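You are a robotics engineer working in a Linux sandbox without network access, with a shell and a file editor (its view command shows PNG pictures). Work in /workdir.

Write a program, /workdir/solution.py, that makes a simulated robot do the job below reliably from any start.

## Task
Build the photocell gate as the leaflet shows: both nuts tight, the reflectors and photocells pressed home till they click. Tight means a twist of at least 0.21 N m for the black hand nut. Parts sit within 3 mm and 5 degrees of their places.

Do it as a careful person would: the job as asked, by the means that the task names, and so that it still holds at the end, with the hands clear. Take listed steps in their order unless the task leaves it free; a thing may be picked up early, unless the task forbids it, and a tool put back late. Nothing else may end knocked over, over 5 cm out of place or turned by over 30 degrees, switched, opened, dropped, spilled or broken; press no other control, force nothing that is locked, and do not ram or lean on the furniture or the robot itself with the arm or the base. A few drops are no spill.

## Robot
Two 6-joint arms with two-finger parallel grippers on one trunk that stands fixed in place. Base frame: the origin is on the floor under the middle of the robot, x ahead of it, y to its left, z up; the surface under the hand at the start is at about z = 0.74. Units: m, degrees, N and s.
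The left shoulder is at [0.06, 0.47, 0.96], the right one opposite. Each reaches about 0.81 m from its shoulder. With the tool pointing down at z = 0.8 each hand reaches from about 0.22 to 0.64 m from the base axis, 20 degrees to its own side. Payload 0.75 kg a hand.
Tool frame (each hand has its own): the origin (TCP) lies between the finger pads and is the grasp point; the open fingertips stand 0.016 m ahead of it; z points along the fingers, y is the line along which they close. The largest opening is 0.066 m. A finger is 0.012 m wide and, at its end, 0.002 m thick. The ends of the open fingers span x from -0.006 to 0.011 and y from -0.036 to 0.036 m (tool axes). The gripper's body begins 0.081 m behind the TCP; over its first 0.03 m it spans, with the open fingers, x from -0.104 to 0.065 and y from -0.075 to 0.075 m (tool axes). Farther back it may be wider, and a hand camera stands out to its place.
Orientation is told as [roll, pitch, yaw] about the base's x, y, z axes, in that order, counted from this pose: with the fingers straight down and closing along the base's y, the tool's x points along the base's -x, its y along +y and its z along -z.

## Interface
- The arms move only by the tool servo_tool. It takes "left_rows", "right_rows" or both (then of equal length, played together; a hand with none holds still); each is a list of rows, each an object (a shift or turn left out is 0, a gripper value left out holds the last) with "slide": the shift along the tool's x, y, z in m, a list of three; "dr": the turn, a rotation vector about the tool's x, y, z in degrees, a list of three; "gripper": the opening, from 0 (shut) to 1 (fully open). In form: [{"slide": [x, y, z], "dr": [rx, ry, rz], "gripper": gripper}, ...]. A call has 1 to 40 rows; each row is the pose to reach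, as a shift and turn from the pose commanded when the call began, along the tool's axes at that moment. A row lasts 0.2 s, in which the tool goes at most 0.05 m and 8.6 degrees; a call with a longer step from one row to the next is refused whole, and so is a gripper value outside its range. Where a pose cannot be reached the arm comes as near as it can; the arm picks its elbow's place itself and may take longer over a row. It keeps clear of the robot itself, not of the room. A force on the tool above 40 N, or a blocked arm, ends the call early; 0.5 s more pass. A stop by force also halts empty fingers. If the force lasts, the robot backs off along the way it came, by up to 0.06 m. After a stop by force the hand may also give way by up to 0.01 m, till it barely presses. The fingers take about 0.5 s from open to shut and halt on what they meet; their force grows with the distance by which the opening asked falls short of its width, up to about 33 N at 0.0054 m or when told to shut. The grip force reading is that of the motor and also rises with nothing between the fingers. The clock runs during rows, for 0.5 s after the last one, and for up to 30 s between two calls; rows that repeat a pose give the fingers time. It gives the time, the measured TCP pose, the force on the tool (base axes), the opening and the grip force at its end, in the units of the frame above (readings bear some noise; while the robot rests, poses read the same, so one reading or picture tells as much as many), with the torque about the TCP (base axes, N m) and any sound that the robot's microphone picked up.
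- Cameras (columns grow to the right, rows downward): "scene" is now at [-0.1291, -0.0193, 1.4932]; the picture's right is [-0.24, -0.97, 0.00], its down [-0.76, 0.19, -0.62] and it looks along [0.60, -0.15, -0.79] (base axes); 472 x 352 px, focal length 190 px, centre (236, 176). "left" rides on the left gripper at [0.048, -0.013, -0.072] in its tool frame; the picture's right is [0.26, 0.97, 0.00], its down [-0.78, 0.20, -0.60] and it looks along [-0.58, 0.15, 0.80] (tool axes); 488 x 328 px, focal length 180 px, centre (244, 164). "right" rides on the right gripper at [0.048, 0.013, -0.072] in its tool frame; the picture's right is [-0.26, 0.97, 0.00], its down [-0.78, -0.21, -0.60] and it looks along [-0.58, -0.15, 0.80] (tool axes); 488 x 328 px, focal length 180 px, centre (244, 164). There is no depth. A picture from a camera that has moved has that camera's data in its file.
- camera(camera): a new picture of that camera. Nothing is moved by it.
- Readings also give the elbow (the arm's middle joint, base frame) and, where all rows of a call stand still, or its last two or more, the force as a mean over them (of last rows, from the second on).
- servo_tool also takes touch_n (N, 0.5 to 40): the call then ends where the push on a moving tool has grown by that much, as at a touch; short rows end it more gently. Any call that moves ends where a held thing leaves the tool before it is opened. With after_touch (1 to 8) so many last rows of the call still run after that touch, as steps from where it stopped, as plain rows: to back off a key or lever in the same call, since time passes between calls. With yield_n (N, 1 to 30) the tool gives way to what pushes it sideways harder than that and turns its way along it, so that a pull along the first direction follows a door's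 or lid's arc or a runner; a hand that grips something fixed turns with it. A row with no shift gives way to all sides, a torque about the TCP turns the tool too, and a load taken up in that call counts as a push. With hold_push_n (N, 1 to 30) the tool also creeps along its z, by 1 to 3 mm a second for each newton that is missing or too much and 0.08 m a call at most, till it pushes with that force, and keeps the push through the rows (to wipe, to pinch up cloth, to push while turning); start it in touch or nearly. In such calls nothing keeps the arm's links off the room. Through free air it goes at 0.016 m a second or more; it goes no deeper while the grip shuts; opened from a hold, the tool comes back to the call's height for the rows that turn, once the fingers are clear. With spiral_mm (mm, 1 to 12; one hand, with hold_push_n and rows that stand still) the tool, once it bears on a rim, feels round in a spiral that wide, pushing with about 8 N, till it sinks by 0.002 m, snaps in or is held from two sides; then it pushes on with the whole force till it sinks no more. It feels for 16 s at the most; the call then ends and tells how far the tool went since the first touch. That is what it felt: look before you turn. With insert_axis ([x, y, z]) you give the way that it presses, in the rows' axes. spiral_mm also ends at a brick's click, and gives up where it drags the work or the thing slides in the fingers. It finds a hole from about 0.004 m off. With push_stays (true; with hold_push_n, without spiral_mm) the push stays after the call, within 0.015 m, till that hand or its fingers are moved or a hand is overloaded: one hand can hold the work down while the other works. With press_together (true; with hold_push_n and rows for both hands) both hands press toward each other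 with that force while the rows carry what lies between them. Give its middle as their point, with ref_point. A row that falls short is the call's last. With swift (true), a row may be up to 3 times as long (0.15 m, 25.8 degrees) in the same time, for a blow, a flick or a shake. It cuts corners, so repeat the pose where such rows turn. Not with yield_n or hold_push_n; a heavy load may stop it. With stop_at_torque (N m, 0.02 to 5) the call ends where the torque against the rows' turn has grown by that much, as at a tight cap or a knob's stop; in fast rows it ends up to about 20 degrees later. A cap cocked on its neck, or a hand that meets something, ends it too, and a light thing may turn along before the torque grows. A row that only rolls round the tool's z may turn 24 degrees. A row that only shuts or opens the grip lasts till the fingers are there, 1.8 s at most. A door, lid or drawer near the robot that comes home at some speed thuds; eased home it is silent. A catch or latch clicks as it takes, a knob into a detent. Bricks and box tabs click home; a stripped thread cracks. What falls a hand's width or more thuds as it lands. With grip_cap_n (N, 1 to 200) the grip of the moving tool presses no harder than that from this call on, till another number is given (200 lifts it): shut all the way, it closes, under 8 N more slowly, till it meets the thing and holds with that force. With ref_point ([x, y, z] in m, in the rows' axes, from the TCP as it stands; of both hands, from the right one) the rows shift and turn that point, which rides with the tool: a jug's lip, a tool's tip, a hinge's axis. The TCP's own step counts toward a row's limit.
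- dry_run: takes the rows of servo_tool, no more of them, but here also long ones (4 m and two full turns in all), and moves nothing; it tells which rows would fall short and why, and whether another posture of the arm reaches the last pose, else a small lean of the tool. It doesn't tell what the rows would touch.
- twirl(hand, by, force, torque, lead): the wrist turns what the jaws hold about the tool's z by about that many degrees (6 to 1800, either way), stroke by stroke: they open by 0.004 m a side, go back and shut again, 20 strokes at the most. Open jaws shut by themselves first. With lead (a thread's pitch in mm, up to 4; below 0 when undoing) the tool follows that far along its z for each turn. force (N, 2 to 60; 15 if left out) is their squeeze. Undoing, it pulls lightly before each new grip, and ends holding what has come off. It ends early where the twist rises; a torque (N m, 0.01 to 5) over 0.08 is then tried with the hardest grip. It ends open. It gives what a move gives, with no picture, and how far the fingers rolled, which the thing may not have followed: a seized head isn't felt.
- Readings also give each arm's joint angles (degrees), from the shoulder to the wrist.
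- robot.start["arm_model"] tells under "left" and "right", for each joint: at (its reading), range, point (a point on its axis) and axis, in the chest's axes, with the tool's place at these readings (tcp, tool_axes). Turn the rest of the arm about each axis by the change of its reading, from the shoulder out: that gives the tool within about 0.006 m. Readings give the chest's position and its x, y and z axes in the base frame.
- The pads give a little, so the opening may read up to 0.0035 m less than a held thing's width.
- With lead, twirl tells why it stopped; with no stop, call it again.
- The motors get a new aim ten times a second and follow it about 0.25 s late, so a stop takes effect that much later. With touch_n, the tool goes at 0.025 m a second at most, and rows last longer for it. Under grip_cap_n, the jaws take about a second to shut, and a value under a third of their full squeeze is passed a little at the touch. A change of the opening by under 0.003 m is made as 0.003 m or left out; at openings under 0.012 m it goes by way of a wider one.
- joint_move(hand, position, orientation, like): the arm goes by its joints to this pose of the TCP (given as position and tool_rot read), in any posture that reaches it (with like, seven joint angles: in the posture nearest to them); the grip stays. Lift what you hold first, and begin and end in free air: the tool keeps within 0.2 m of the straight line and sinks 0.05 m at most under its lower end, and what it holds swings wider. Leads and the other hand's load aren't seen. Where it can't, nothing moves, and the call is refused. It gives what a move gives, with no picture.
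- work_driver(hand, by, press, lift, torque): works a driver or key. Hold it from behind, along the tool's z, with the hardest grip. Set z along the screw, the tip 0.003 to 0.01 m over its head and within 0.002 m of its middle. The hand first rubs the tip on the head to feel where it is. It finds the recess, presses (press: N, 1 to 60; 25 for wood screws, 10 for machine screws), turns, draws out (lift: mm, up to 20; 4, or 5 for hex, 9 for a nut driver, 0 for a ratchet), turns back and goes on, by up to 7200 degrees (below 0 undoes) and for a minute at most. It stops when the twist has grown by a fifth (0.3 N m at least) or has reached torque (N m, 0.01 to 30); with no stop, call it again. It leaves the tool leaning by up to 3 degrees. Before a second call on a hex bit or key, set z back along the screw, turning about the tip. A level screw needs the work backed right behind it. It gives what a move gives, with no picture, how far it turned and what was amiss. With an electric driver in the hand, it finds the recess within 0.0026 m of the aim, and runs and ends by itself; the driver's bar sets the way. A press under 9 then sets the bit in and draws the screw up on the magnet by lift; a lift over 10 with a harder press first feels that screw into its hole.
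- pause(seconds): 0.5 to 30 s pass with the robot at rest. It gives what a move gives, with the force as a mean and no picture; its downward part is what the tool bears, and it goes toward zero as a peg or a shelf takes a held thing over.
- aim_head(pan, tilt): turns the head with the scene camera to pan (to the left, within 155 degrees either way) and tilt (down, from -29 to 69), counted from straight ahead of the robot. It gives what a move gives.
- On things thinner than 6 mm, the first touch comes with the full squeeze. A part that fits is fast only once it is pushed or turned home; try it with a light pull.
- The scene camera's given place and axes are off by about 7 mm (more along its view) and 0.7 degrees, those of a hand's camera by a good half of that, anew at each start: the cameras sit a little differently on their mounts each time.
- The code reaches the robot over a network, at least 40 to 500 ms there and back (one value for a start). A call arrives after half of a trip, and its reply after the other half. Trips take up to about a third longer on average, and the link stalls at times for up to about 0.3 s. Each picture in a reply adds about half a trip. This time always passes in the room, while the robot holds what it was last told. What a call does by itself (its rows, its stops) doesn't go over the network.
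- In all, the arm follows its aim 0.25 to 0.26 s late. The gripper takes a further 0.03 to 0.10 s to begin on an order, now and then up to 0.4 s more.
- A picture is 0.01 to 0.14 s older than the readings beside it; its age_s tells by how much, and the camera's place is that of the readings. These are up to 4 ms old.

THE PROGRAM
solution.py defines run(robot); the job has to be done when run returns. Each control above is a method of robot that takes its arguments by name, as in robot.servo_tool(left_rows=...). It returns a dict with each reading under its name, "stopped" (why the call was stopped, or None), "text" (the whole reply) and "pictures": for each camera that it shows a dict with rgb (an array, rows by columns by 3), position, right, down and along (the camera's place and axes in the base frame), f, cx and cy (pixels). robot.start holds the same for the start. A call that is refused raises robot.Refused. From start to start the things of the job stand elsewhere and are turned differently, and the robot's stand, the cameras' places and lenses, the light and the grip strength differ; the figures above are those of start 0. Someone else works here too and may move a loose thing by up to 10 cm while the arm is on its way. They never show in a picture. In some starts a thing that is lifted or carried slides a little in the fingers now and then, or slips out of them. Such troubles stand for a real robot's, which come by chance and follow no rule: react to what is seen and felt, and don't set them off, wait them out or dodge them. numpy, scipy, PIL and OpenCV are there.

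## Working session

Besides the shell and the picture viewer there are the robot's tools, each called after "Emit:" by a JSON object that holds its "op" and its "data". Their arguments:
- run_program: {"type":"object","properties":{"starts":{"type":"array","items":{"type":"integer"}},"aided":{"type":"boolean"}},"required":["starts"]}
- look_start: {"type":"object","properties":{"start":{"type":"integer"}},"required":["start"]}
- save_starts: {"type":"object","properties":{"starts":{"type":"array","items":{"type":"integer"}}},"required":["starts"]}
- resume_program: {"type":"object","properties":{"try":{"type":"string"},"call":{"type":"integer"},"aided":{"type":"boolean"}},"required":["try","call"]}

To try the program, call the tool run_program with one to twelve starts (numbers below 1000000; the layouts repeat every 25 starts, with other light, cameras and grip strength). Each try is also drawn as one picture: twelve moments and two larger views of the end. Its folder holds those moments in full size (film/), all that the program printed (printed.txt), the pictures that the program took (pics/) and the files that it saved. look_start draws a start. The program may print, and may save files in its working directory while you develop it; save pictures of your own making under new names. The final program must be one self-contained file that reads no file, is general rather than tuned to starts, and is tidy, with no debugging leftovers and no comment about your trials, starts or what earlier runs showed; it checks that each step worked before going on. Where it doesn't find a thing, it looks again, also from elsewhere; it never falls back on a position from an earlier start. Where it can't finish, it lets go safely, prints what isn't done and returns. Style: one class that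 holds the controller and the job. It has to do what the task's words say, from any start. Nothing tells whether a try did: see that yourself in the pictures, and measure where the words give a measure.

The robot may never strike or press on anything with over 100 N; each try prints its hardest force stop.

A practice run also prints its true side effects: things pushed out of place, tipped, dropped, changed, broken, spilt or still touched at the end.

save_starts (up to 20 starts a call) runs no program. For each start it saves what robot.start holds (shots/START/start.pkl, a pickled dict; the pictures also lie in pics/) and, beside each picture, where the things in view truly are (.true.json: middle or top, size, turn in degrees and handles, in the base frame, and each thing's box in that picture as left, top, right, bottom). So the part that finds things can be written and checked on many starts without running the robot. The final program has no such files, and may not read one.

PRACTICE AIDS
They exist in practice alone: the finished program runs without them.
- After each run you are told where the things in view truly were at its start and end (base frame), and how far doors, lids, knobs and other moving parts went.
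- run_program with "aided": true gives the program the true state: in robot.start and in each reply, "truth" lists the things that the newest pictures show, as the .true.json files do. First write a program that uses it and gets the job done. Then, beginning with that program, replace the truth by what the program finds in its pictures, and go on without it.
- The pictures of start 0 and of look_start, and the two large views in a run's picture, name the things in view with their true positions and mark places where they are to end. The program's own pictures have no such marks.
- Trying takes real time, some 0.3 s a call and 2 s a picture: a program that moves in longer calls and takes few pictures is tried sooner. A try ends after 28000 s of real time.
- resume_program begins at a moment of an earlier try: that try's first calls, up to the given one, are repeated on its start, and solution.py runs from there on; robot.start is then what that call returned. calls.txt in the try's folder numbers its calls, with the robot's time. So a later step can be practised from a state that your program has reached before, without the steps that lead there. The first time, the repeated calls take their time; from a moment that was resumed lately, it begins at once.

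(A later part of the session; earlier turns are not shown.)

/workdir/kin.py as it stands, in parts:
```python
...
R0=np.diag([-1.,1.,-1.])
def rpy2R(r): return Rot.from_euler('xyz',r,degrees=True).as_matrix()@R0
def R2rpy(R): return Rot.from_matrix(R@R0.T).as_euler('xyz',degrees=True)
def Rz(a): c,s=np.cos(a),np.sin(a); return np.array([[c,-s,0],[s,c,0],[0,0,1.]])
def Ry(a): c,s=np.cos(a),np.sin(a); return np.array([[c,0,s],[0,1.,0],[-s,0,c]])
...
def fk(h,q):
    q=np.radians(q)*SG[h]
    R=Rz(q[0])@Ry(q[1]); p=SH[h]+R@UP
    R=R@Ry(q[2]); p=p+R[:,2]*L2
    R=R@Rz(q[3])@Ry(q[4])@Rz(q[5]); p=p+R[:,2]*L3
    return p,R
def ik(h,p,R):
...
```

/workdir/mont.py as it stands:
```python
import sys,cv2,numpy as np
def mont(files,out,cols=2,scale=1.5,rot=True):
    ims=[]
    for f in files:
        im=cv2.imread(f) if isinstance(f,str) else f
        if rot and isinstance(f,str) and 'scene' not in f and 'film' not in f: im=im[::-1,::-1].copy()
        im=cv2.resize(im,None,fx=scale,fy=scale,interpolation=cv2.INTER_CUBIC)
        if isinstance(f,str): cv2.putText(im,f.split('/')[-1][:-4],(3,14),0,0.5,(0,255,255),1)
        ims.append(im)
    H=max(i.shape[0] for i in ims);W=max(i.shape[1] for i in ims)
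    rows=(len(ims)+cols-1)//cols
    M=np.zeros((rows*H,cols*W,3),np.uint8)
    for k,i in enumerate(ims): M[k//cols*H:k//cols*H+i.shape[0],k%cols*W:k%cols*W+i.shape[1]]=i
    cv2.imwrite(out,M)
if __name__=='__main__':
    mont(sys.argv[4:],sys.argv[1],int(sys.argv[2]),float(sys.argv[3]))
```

```bash
cd /workdir; cat > lib0.py <<'E'
import pickle
class X:
    def __init__(s,robot):
        s.r=robot; s.last=robot.start; s.log=[]
    def pose(s,h): return np.array(s.last[h+'_position']),rpy2R(s.last[h+'_tool_rot'])
    def rows(s,h,p,R,step=0.04,ang=7,g=None):
        p0,Rc=s.pose(h)
        d=Rc.T@(np.array(p)-p0); rv=Rot.from_matrix(Rc.T@R).as_rotvec(degrees=True)
        n=int(max(1,np.ceil(np.linalg.norm(d)/step),np.ceil(np.linalg.norm(rv)/ang)))
        rows=[{'slide':(d*(i+1)/n).tolist(),'dr':(rv*(i+1)/n).tolist()} for i in range(n)]
        if g is not None:
            for r in rows: r['gripper']=g
        return rows
    def move(s,h,p,R,step=0.04,ang=7,g=None,hold=1,**k):
        q=ik(h,p,R)
        if q is None or q[1]>69: print('UNREACHABLE',h,p,q); return None
        rows=s.rows(h,p,R,step,ang,g); rows+=[rows[-1]]*hold
        s.last=s.r.servo_tool(**{h+'_rows':rows},**k)
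        q,Q=s.pose(h)
        print(h,'cmd',np.round(p,4),np.round(R2rpy(R),1),'err mm',np.round((q-p)*1e3,1),np.round(Rot.from_matrix(Q@R.T).as_rotvec(degrees=True),1),'F',s.last[h+'_ft_force'],'w',s.last[h+'_gripper_width'],s.last['stopped'])
        return s.last
    def pic(s,h,tag=''):
        r=s.r.camera(camera=h)
        s.log.append(dict(cam=h,tag=tag,pic=r['pictures'][h],truth=r.get('truth'),state={k:v for k,v in s.last.items() if k not in('pictures','text','truth')}))
        return r
    def save(s): pickle.dump(s.log,open('log.pkl','wb'))
E
sed '/__main__/,$d' kin.py > solution.py; cat lib0.py >> solution.py; cat >> solution.py <<'E'
def run(robot):
    x=X(robot)
    print(robot.start['truth'])
    x.move('right',[0.35,-0.35,1.0],rpy2R([0,0,0]))
    x.move('left',[0.5,0.15,1.0],rpy2R([0,-25,-20]))
    for p,r in [([0.69,0.2,1.02],[0,-50,-15]),([0.69,0.1,1.02],[0,-50,-20]),([0.68,0.07,0.96],[0,-50,-25]),([0.68,0.13,0.95],[0,-50,-15]),([0.68,0.2,0.97],[0,-50,-10]),([0.66,0.05,0.90],[0,-50,-25]),([0.66,0.12,0.90],[0,-50,-15])]:
        if x.move('left',p,rpy2R(r)): x.pic('left')
    x.move('left',[0.45,0.13,0.95],rpy2R([0,0,-30]))
    for p,r in [([0.47,0.16,0.82],[0,0,-30]),([0.48,0.16,0.82],[0,20,-30]),([0.49,0.06,0.80],[0,-5,-30]),([0.43,0.298,0.80],[0,0,0]),([0.43,0.298,0.80],[0,0,-60]),([0.40,0.298,0.80],[0,-30,-60]),([0.36,0.1,0.79],[0,0,-30]),([0.36,0.1,0.77],[0,-40,-30]),([0.36,-0.02,0.78],[0,0,-30]),([0.36,-0.02,0.78],[0,-40,-50]),([0.3,0.3,1.0],[0,0,0])]:
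        if x.move('left',p,rpy2R(r)): x.pic('left')
    for p,r in [([0.37,-0.27,0.90],[0,0,0]),([0.37,-0.27,0.84],[0,0,0]),([0.33,-0.27,0.84],[0,-20,0]),([0.32,-0.29,0.81],[0,-40,10]),([0.32,-0.29,0.9],[0,0,0]),([0.55,-0.29,0.9],[0,0,0]),([0.6,-0.2,0.85],[0,-20,20])]:
        if x.move('right',p,rpy2R(r)): x.pic('right')
    x.save()
E
```

```text
(no output)
```

Emit:
{"op": "run_program", "data": {"starts": [9], "aided": true}}

```text
start 9: the program ran to its end; ended at 53 s after 51 calls; force stops 0; side effects: none; picture: runs/005_start9/film.png
truly, at the start (base frame, m): gate base middle [0.487, 0.061, 0.759], turned -93.0 degrees; gate post middle [0.56, 0.296, 0.816], turned -90.0 degrees; guide block middle [0.424, 0.298, 0.755], turned 29.0 degrees; gate post middle [0.56, 0.244, 0.816], turned -90.0 degrees; guide block middle [0.244, 0.056, 0.755], turned -45.0 degrees; cross bar middle [0.588, 0.057, 0.747], turned -86.0 degrees; black hand nut middle [0.359, -0.024, 0.748], turned -33.0 degrees; black hand nut middle [0.648, -0.149, 0.748], turned 59.0 degrees; barrel photocell middle [0.443, -0.129, 0.783], turned 73.0 degrees; reflector middle [0.321, -0.332, 0.747], turned -164.0 degrees; barrel photocell middle [0.435, -0.226, 0.783], turned 151.0 degrees; reflector middle [0.382, -0.121, 0.747], turned 21.0 degrees; barrel photocell middle [0.372, -0.271, 0.783], turned -36.0 degrees; reflector middle [0.363, 0.1, 0.747], turned -72.0 degrees; leaflet middle [0.766, 0.134, 0.873], turned -92.0 degrees
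truly, at the end (base frame, m): gate base middle [0.487, 0.062, 0.759], turned -93.0 degrees; gate post middle [0.56, 0.296, 0.816], turned -90.0 degrees; guide block middle [0.424, 0.298, 0.755], turned 29.0 degrees; gate post middle [0.56, 0.244, 0.816], turned -90.0 degrees; guide block middle [0.244, 0.056, 0.755], turned -45.0 degrees; cross bar middle [0.588, 0.057, 0.747], turned -86.0 degrees; black hand nut middle [0.359, -0.024, 0.748], turned -33.0 degrees; black hand nut middle [0.648, -0.149, 0.748], turned 59.0 degrees; barrel photocell middle [0.443, -0.129, 0.783], turned 73.0 degrees; reflector middle [0.321, -0.332, 0.747], turned -164.0 degrees; barrel photocell middle [0.435, -0.226, 0.783], turned 151.0 degrees; reflector middle [0.382, -0.121, 0.747], turned 21.0 degrees; barrel photocell middle [0.372, -0.271, 0.783], turned -36.0 degrees; reflector middle [0.362, 0.097, 0.747], turned -77.0 degrees; leaflet middle [0.766, 0.134, 0.873], turned -92.0 degrees
-0.3] w 0.0661 None
left cmd [0.66 0.05 0.9 ] [  0. -50. -25.] err mm [-1.4  2.3 10.8] [-0.4 -0.8  0.4] F [-16.6, 13.8, 0.6] w 0.0661 None
left cmd [0.66 0.12 0.9 ] [ -0. -50. -15.] err mm [  1.7  -1.4 -13.2] [ 0.6  0.6 -0. ] F [15.6, -11.1, -3.5] w 0.0661 None
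left cmd [0.45 0.13 0.95] [  0.   0. -30.] err mm [ 0.5  3.6 -3. ] [ 0.7 -0.2  0.1] F [1.4, -1.0, -3.5] w 0.0661 None
left cmd [0.47 0.16 0.82] [  0.   0. -30.] err mm [ 1.9 -8.5 19.1] [-1.4 -1.6 -0.2] F [-1.3, -1.0, 3.3] w 0.0661 None
left cmd [0.48 0.16 0.82] [  0.  20. -30.] err mm [-0.7  1.6 -3.9] [ 0.1  0.6 -0.2] F [-17.6, 12.3, 1.3] w 0.0661 None
left cmd [0.49 0.06 0.8 ] [ -0.  -5. -30.] err mm [  0.6   3.  -12.8] [ 0.9  0.9 -0.1] F [15.4, -14.5, -3.8] w 0.0661 None
left cmd [0.43  0.298 0.8  ] [0. 0. 0.] err mm [ 0.6 -3.1  3.7] [-0.9 -0.5 -0.3] F [8.7, -4.5, -3.7] w 0.0661 None
left cmd [0.43  0.298 0.8  ] [  0.   0. -60.] err mm [-0.4 -0.6  3.2] [-0.5 -0.4  0.8] F [3.5, -1.8, -0.7] w 0.0661 None
left cmd [0.4   0.298 0.8  ] [  0. -30. -60.] err mm [ 0.4 -1.6 -0.6] [ 0.2  0.3 -0.6] F [8.3, -3.6, -4.2] w 0.0661 None
left cmd [0.36 0.1  0.79] [  0.   0. -30.] err mm [ 1.6  7.3 -0.6] [ 0.6 -0.4  0. ] F [-6.6, 9.1, 2.7] w 0.0661 None
left cmd [0.36 0.1  0.77] [ -0. -40. -30.] err mm [ 4.1 -4.8  5.9] [-0.7 -0.5  0.4] F [1.2, -1.4, 3.0] w 0.0661 None
left cmd [ 0.36 -0.02  0.78] [  0.   0. -30.] err mm [-5.5  3.2 -7.2] [1.  0.3 0.2] F [-9.4, 16.6, 2.3] w 0.0661 None
left cmd [ 0.36 -0.02  0.78] [ -0. -40. -50.] err mm [ 3.5  1.6 -7.7] [0.5 0.  0.3] F [3.7, -9.8, -7.3] w 0.0661 None
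left cmd [0.3 0.3 1. ] [0. 0. 0.] err mm [-1.7  3.7 -3.2] [-0.9  0.6 -0.5] F [-1.6, -0.8, -4.7] w 0.0661 None
right cmd [ 0.37 -0.27  0.9 ] [0. 0. 0.] err mm [-0.4 -4.   2.8] [ 0.1 -0.1  0.3] F [-5.4, -3.6, 0.6] w 0.0661 None
right cmd [ 0.37 -0.27  0.84] [0. 0. 0.] err mm [6.2 2.3 3.8] [ 0.4 -0.7  0.2] F [0.9, -0.2, 3.9] w 0.0661 None
right cmd [ 0.33 -0.27  0.84] [  0. -20.   0.] err mm [-3.1 -0.5 -6.4] [-0.6  0.8 -0.6] F [6.0, 4.4, -3.0] w 0.0661 None
right cmd [ 0.32 -0.29  0.81] [ -0. -40.  10.] err mm [3.  2.8 5.8] [ 0.6 -0.6 -0. ] F [1.1, 0.3, 4.7] w 0.0661 None
right cmd [ 0.32 -0.29  0.9 ] [0. 0. 0.] err mm [-7.3 -2.4 -5.1] [-0.5  0.2  0.4] F [-6.8, -3.1, -1.7] w 0.0661 None
right cmd [ 0.55 -0.29  0.9 ] [0. 0. 0.] err mm [ 0.5  2.3 -0.6] [ 0.   0.7 -0.1] F [-13.0, -4.0, -1.2] w 0.0661 None
right cmd [ 0.6  -0.2   0.85] [  0. -20.  20.] err mm [ 2.7 -2.8  2.3] [ 0.3 -0.3 -0.6] F [-5.1, -3.4, 2.3] w 0.0661 None
```

```bash
cd /workdir; F=($(ls runs/005_start9/pics/*.png | grep -v 000_)); echo ${#F[@]}; python3 mont.py /tmp/m.png 2 1.5 ${F[@]:0:6}; python3 mont.py /tmp/m2.png 3 1.2 ${F[@]:6:12};  python3 mont.py /tmp/m3.png 3 1.2 ${F[@]:18:9}; head -c 1500 runs/005_start9/printed.txt
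```

```text
24
[{'name': 'gate base', 'centre': [0.487, 0.061, 0.759], 'size': [0.27, 0.08, 0.038], 'yaw': -93.0, 'tilt': 0, 'foot_top_z': [0.74, 0.778]}, {'name': 'gate post', 'centre': [0.56, 0.296, 0.816], 'size': [0.015, 0.015, 0.143], 'yaw': -90.0, 'tilt': 0, 'foot_top_z': [0.745, 0.888]}, {'name': 'guide block', 'centre': [0.424, 0.298, 0.755], 'size': [0.028, 0.08, 0.03], 'yaw': 29.0, 'tilt': 0, 'foot_top_z': [0.74, 0.77]}, {'name': 'gate post', 'centre': [0.56, 0.244, 0.816], 'size': [0.015, 0.015, 0.143], 'yaw': -90.0, 'tilt': 0, 'foot_top_z': [0.745, 0.888]}, {'name': 'guide block', 'centre': [0.244, 0.056, 0.755], 'size': [0.028, 0.08, 0.03], 'yaw': -45.0, 'tilt': 0, 'foot_top_z': [0.74, 0.77]}, {'name': 'cross bar', 'centre': [0.588, 0.057, 0.747], 'size': [0.252, 0.032, 0.015], 'yaw': -86.0, 'tilt': 0, 'foot_top_z': [0.74, 0.755]}, {'name': 'black hand nut', 'centre': [0.359, -0.024, 0.748], 'size': [0.03, 0.03, 0.017], 'yaw': -33.0, 'tilt': 0, 'foot_top_z': [0.74, 0.757]}, {'name': 'black hand nut', 'centre': [0.648, -0.149, 0.748], 'size': [0.03, 0.03, 0.017], 'yaw': 59.0, 'tilt': 0, 'foot_top_z': [0.74, 0.757]}, {'name': 'barrel photocell', 'centre': [0.443, -0.129, 0.783], 'size': [0.025, 0.025, 0.085], 'yaw': 73.0, 'tilt': 0, 'foot_top_z': [0.74, 0.825]}, {'name': 'reflector', 'centre': [0.321, -0.332, 0.747], 'size': [0.03, 0.03, 0.014], 'yaw': -164.0, 'tilt': 0, 'foot_top_z': [0.74, 0.754]}, {'name': 'barrel photocell', 'centre': [0.435, -0.226, 0.783], 'size': [0.025, 0
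```

View /tmp/m.png

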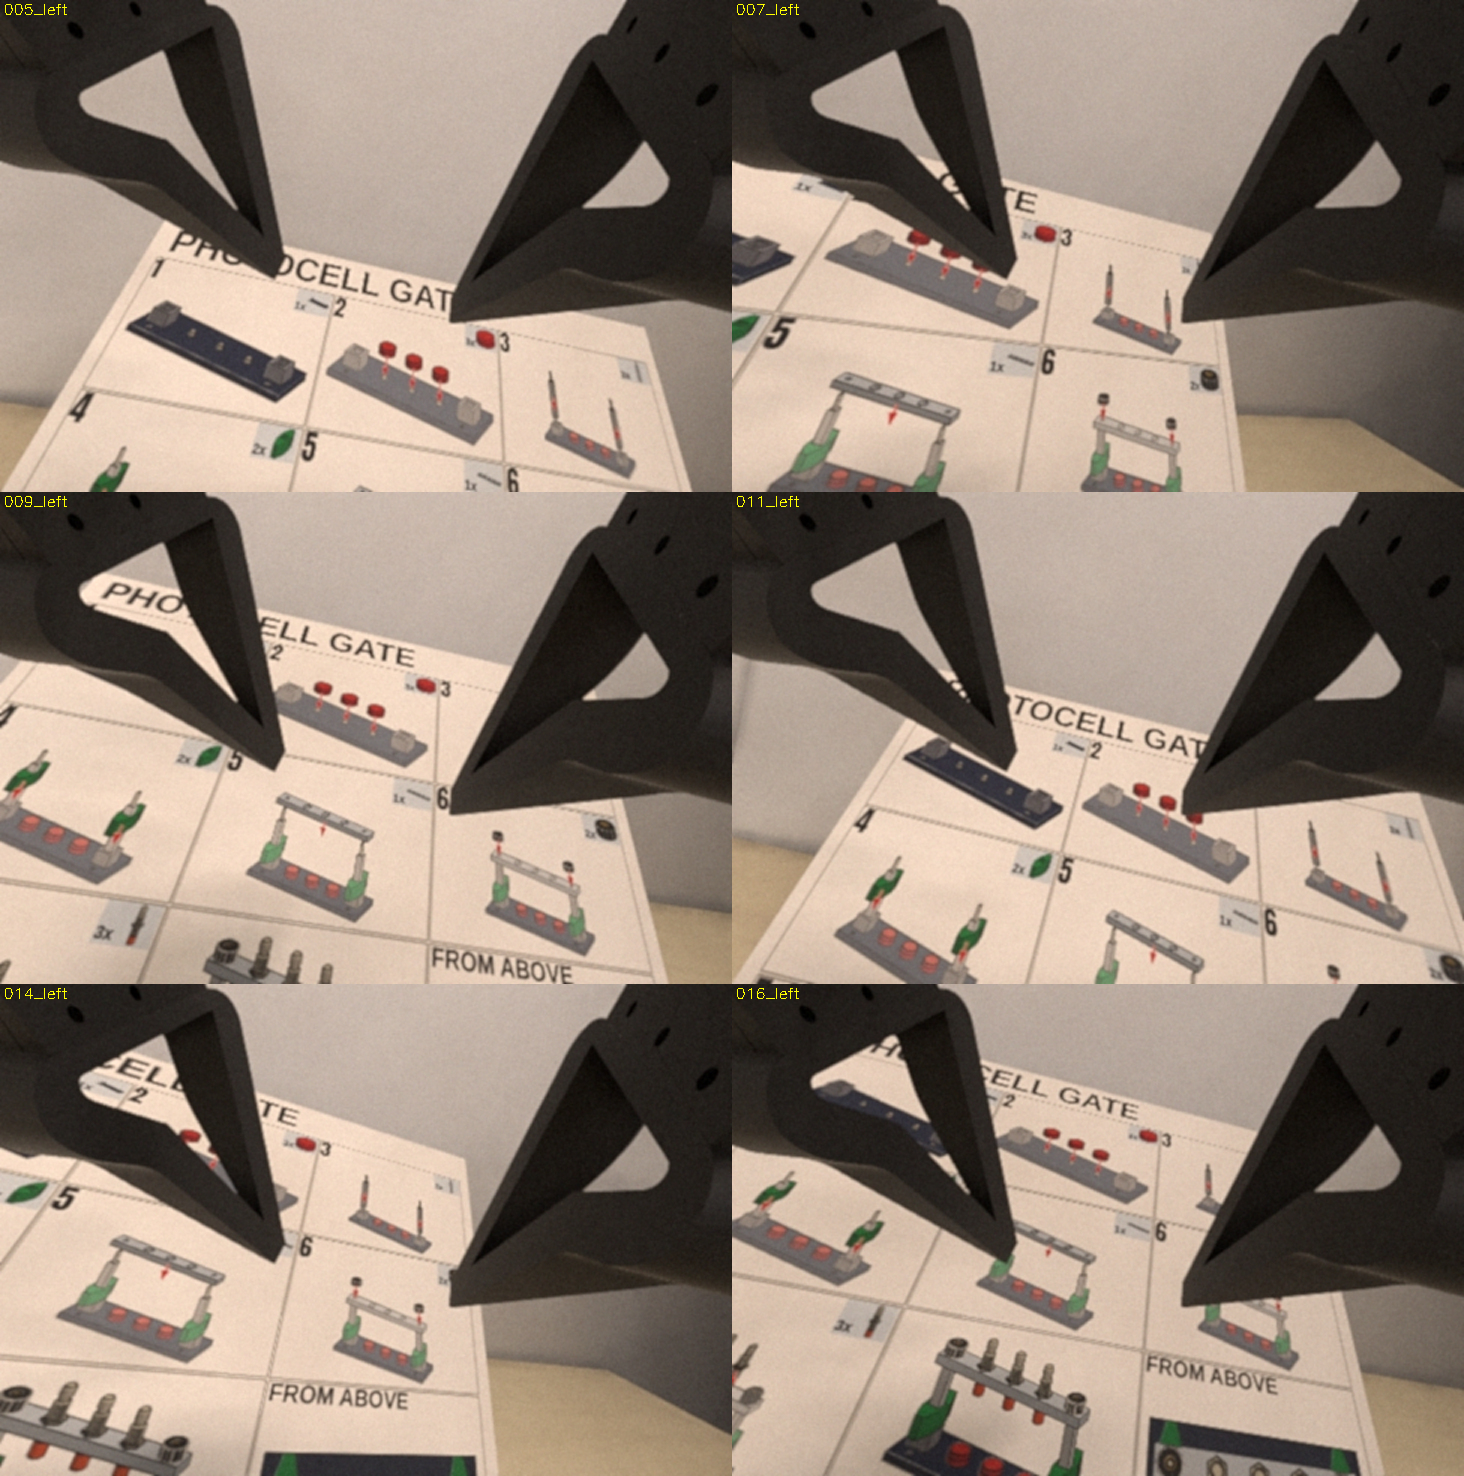

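View /tmp/m2.png

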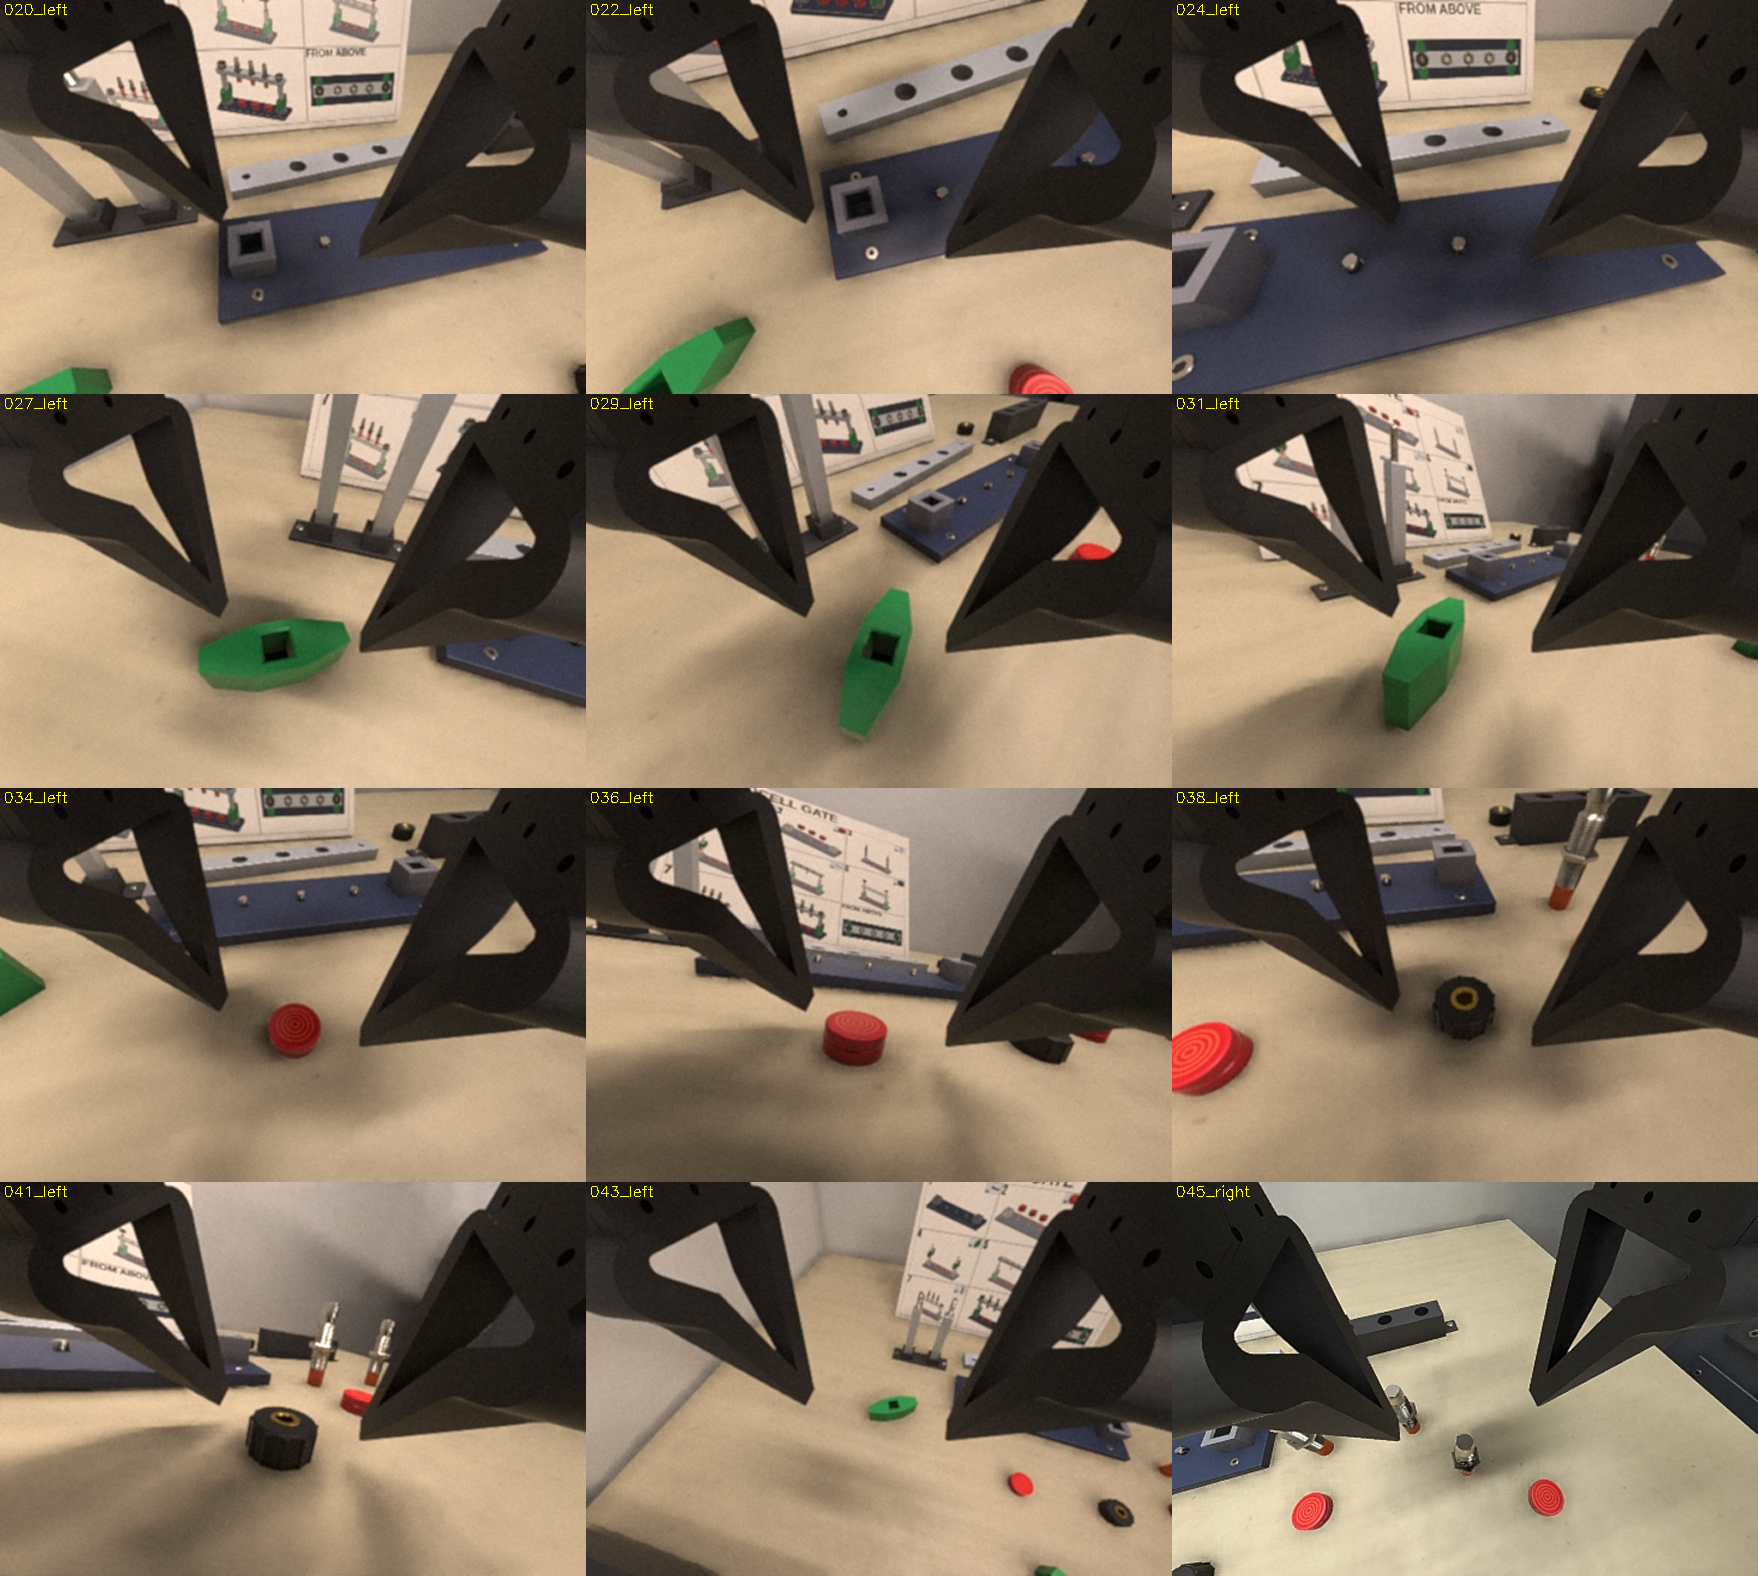

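View /tmp/m3.png

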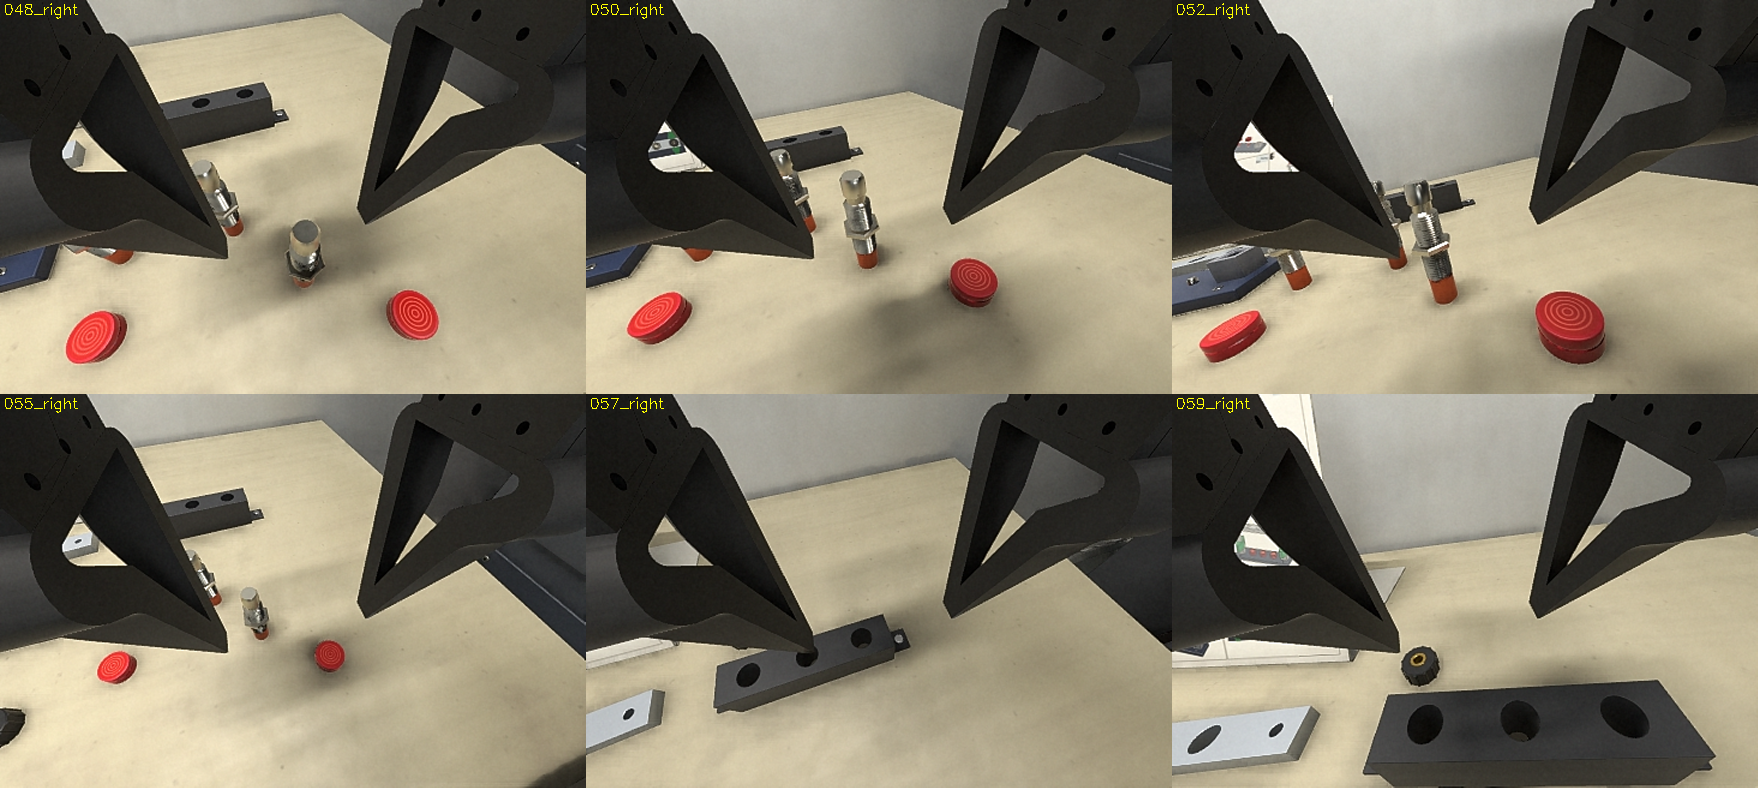

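```bash
cd /workdir; python3 - <<'E'
from mont import *
ims=[]
for s in range(20):
    im=cv2.imread(f'shots/{s}/pics/000_left.png')[::-1,::-1].copy(); cv2.putText(im,str(s),(3,20),0,0.7,(0,255,255),2); ims.append(im)
mont(ims,'/tmp/m.png',4,0.9)
ims=[]
for s in range(20):
    im=cv2.imread(f'shots/{s}/pics/000_scene.png')[60:290,70:400].copy(); cv2.putText(im,str(s),(3,20),0,0.7,(0,255,255),2); ims.append(im)
mont(ims,'/tmp/m2.png',4,1.4)
E
```

```text
(no output)
```

View /tmp/m.png

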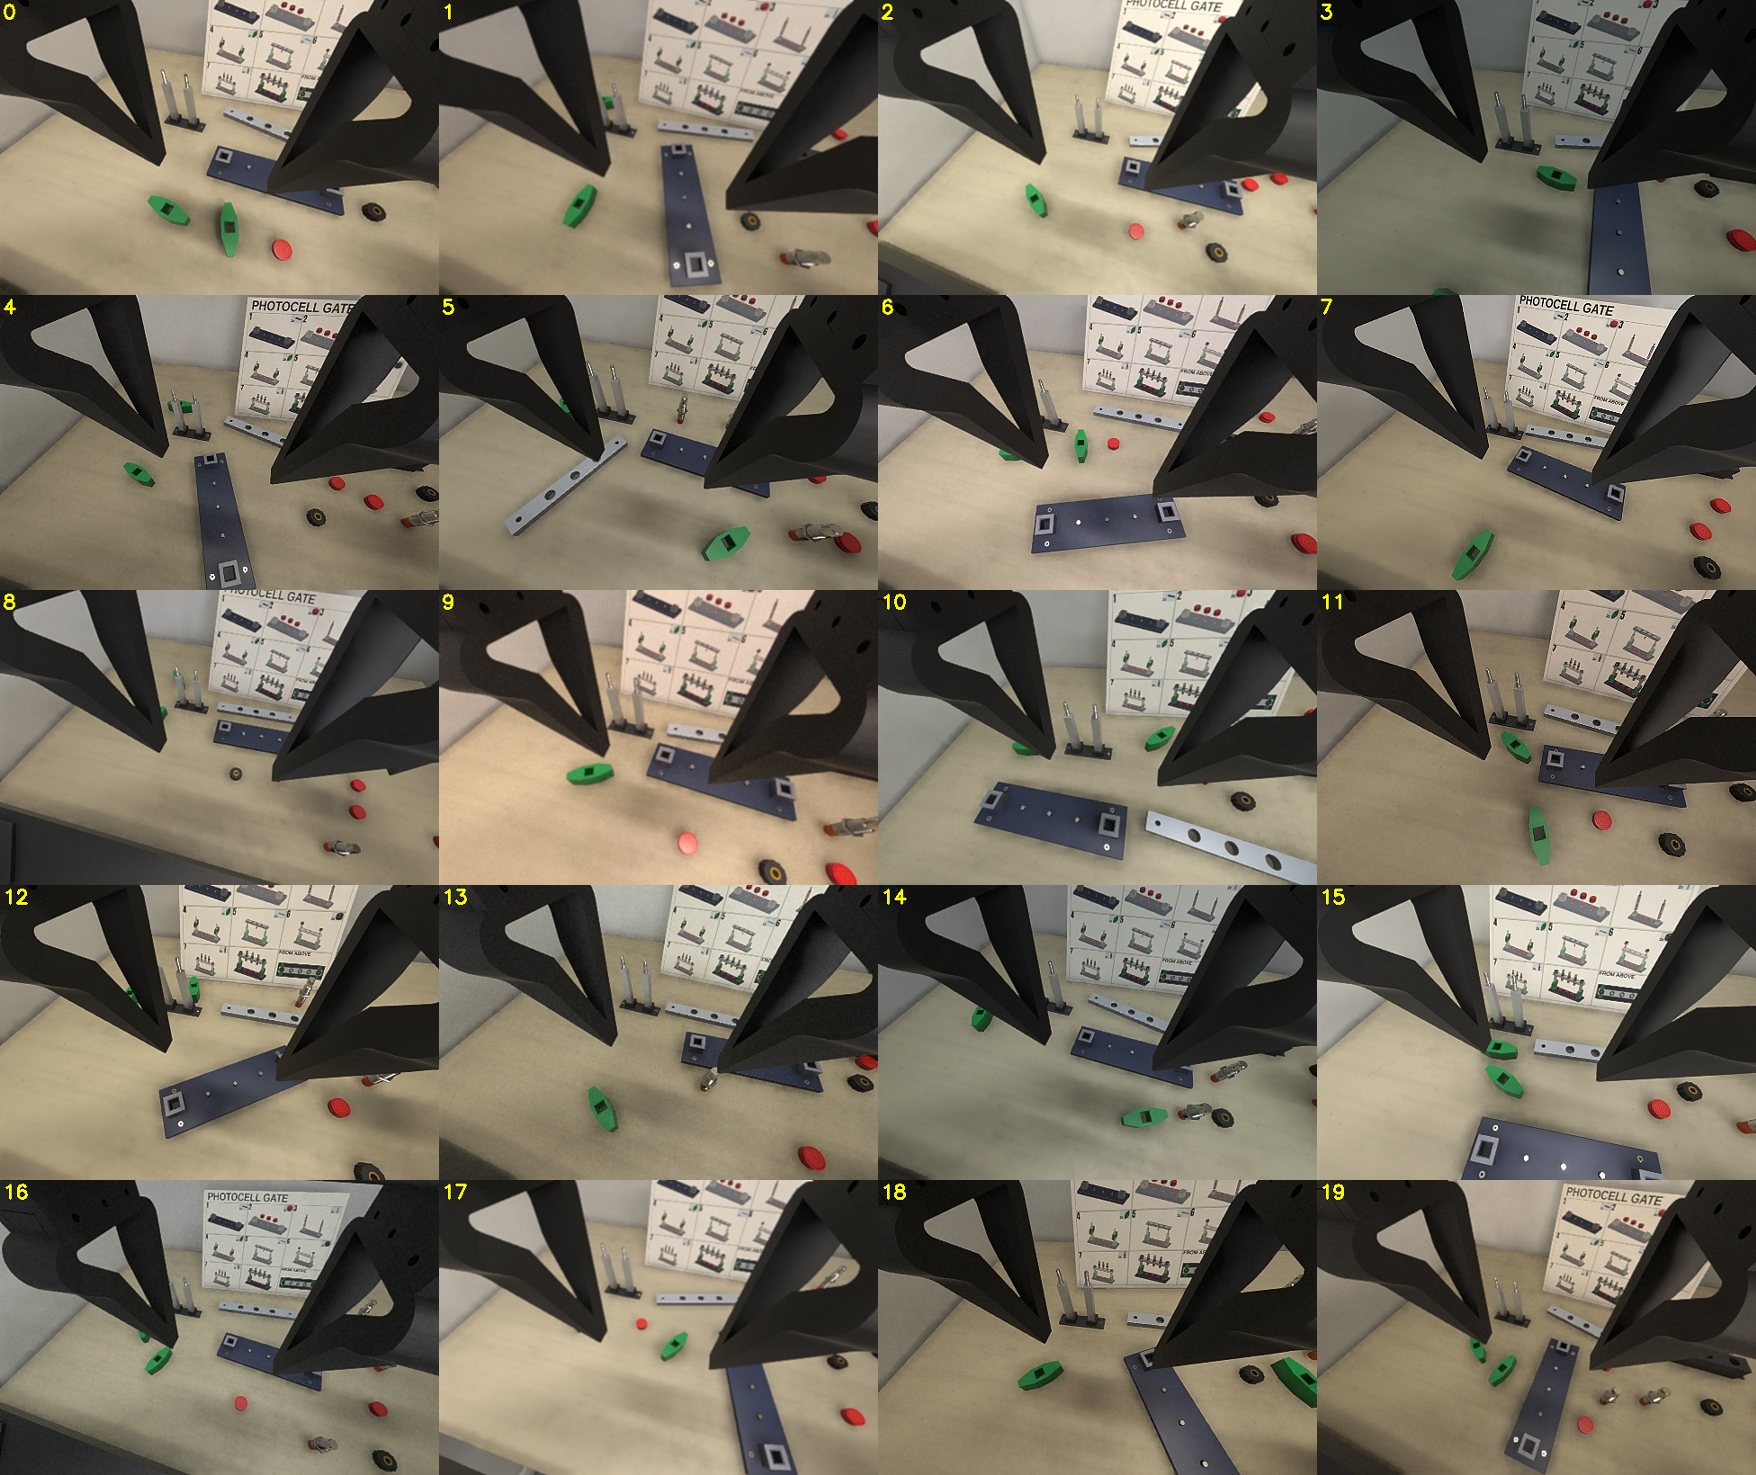

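View /tmp/m2.png

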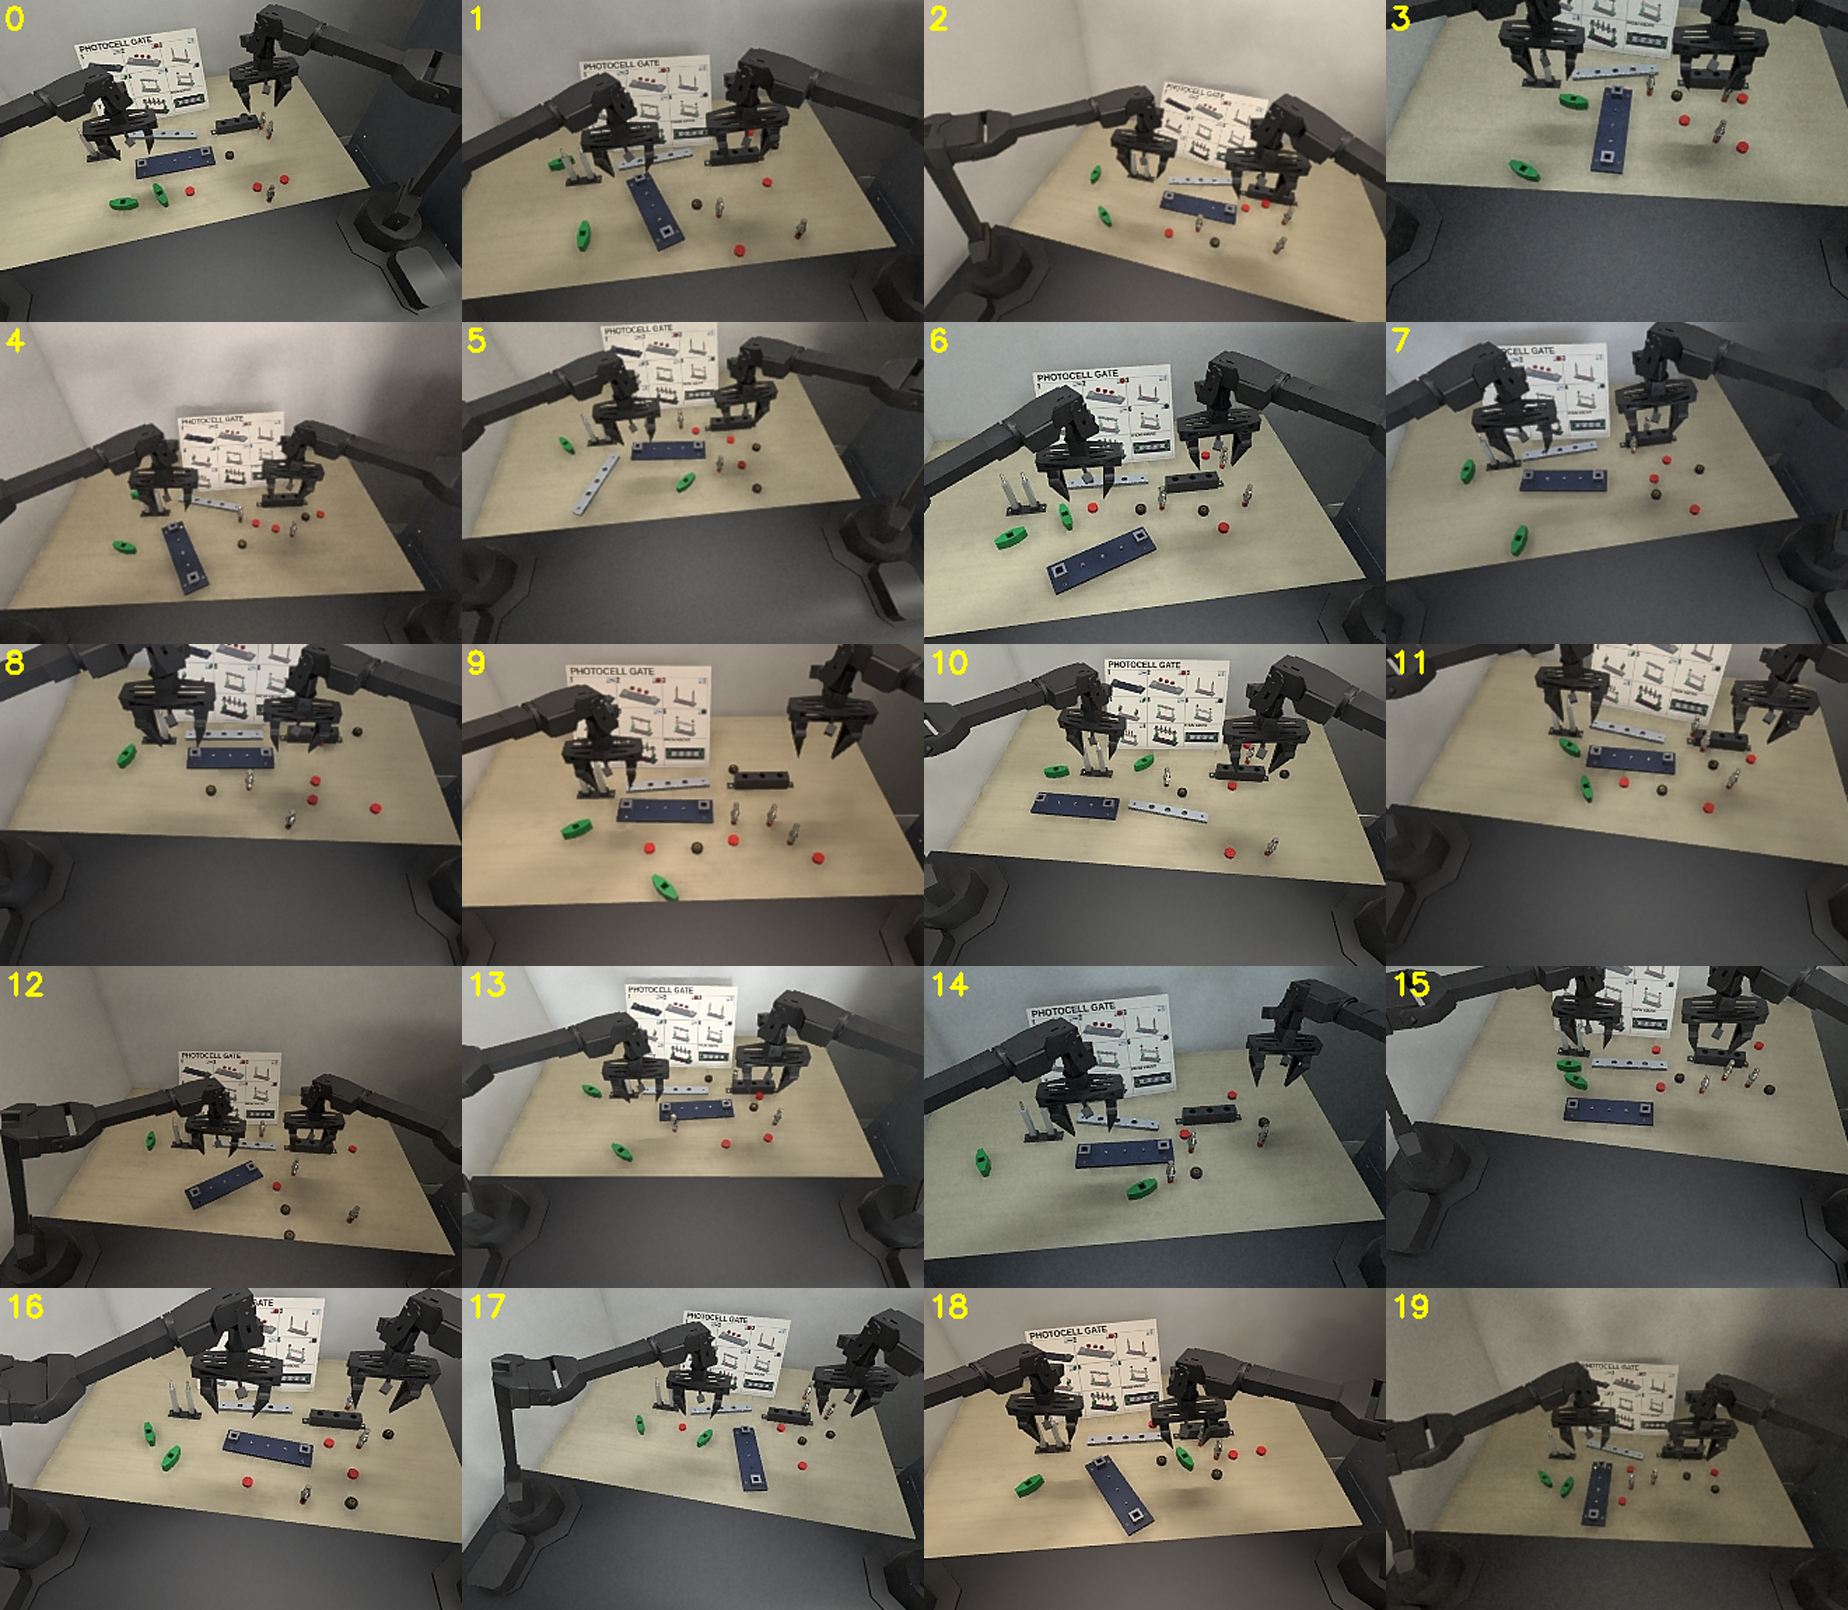

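```bash
cd /workdir; cat > lib0.py <<'E'
import pickle
class X:
    def __init__(s,robot):
        s.r=robot; s.last=robot.start; s.log=[]; s.cmd={}
    def pose(s,h): return np.array(s.last[h+'_position']),rpy2R(s.last[h+'_tool_rot'])
    def jm(s,h,p,r):
        s.last=s.r.joint_move(hand=h,position=list(p),orientation=list(r)); s.cmd[h]=(np.array(p,float),rpy2R(r)); s.rec(h,'jm'); print(s.last['text'][-300:])
    def rec(s,h,tag,**k):
        s.log.append(dict(h=h,tag=tag,cmd=s.cmd[h],state={k:v for k,v in s.last.items() if k not in('pictures','truth')},**k))
    def move(s,h,p,R,step=0.04,ang=7,g=None,hold=0,tag='mv',**k):
        q=ik(h,p,R)
        if q is None or q[1]>68: print('UNREACHABLE',h,p,q); return None
        p0,Rc=s.cmd[h]
        d=Rc.T@(np.array(p)-p0); rv=Rot.from_matrix(Rc.T@R).as_rotvec(degrees=True)
        n=int(max(1,np.ceil(np.linalg.norm(d)/step),np.ceil(np.linalg.norm(rv)/ang)))
        rows=[{'slide':(d*(i+1)/n).tolist(),'dr':(rv*(i+1)/n).tolist()} for i in range(n)]
        if g is not None:
            for r in rows: r['gripper']=g
        rows+=[rows[-1]]*hold
        s.last=s.r.servo_tool(**{h+'_rows':rows},**k)
        s.cmd[h]=(np.array(p,float),R)
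        s.rec(h,tag)
        if s.last['stopped']: print(s.last['stopped'])
        return s.last
    def pic(s,h,tag=''):
        r=s.r.camera(camera=h)
        s.log[-1].update(pic=r['pictures'][h],truth=r.get('truth'),cam=h)
        return r
    def save(s): pickle.dump(s.log,open('log.pkl','wb'))
E
sed '/__main__/,$d' kin.py > solution.py; cat lib0.py >> solution.py; cat >> solution.py <<'E'
def run(robot):
    x=X(robot); rng=np.random.default_rng(0)
    x.jm('right',[0.35,-0.35,1.0],[0,0,0])
    x.jm('left',[0.34,0.12,0.87],[0,0,-10])
    x.pic('left')
    q0=ik('left',*x.cmd['left'])
    for k,a in enumerate(list(np.arange(0.2,2.01,0.2))+list(np.arange(1.8,-2.01,-0.2))+list(np.arange(-1.8,1.01,0.2))):
        x.move('left',*fk('left',q0+a*np.array([1,1,-1,1,1,1])),tag='ramp')
        if k%2: x.pic('left')
    x.move('left',*fk('left',q0),tag='mv')
    for k in range(30):
        x.move('left',*fk('left',q0+rng.normal(size=6)*(1.0 if k<15 else 0.4)),tag='rand',hold=k%2*3)
    for k in range(36):
        yaw=rng.uniform(-100,60); R=rpy2R([rng.uniform(-15,15),rng.uniform(-25,25),yaw])
        p=np.array([0.33,0.11+rng.uniform(-0.12,0.14),rng.uniform(0.81,0.93)])+np.r_[rng.uniform(-0.03,0.03,2),0]
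        if x.move('left',p,R,tag='far',g=[1,1,0.5,0.25,0][k%5],hold=2): x.pic('left')
    x.move('left',[0.35,0.35,1.0],rpy2R([0,0,0]),g=1)
    x.move('right',[0.3,0.0,0.9],rpy2R([0,-10,40]))
    for k in range(24):
        yaw=rng.uniform(-20,120); R=Rz(np.radians(60))@Ry(np.radians(rng.uniform(-30,0)))@Rz(np.radians(yaw-60))@R0
        p=np.array([0.32,0.03+rng.uniform(-0.05,0.08),rng.uniform(0.81,0.90)])+np.r_[rng.uniform(-0.03,0.03,2),0]
        if x.move('right',p,R,tag='far',g=[1,1,0.5,0.25,0][k%5],hold=2): x.pic('right')
    x.save()
E
```

```text
(no output)
```

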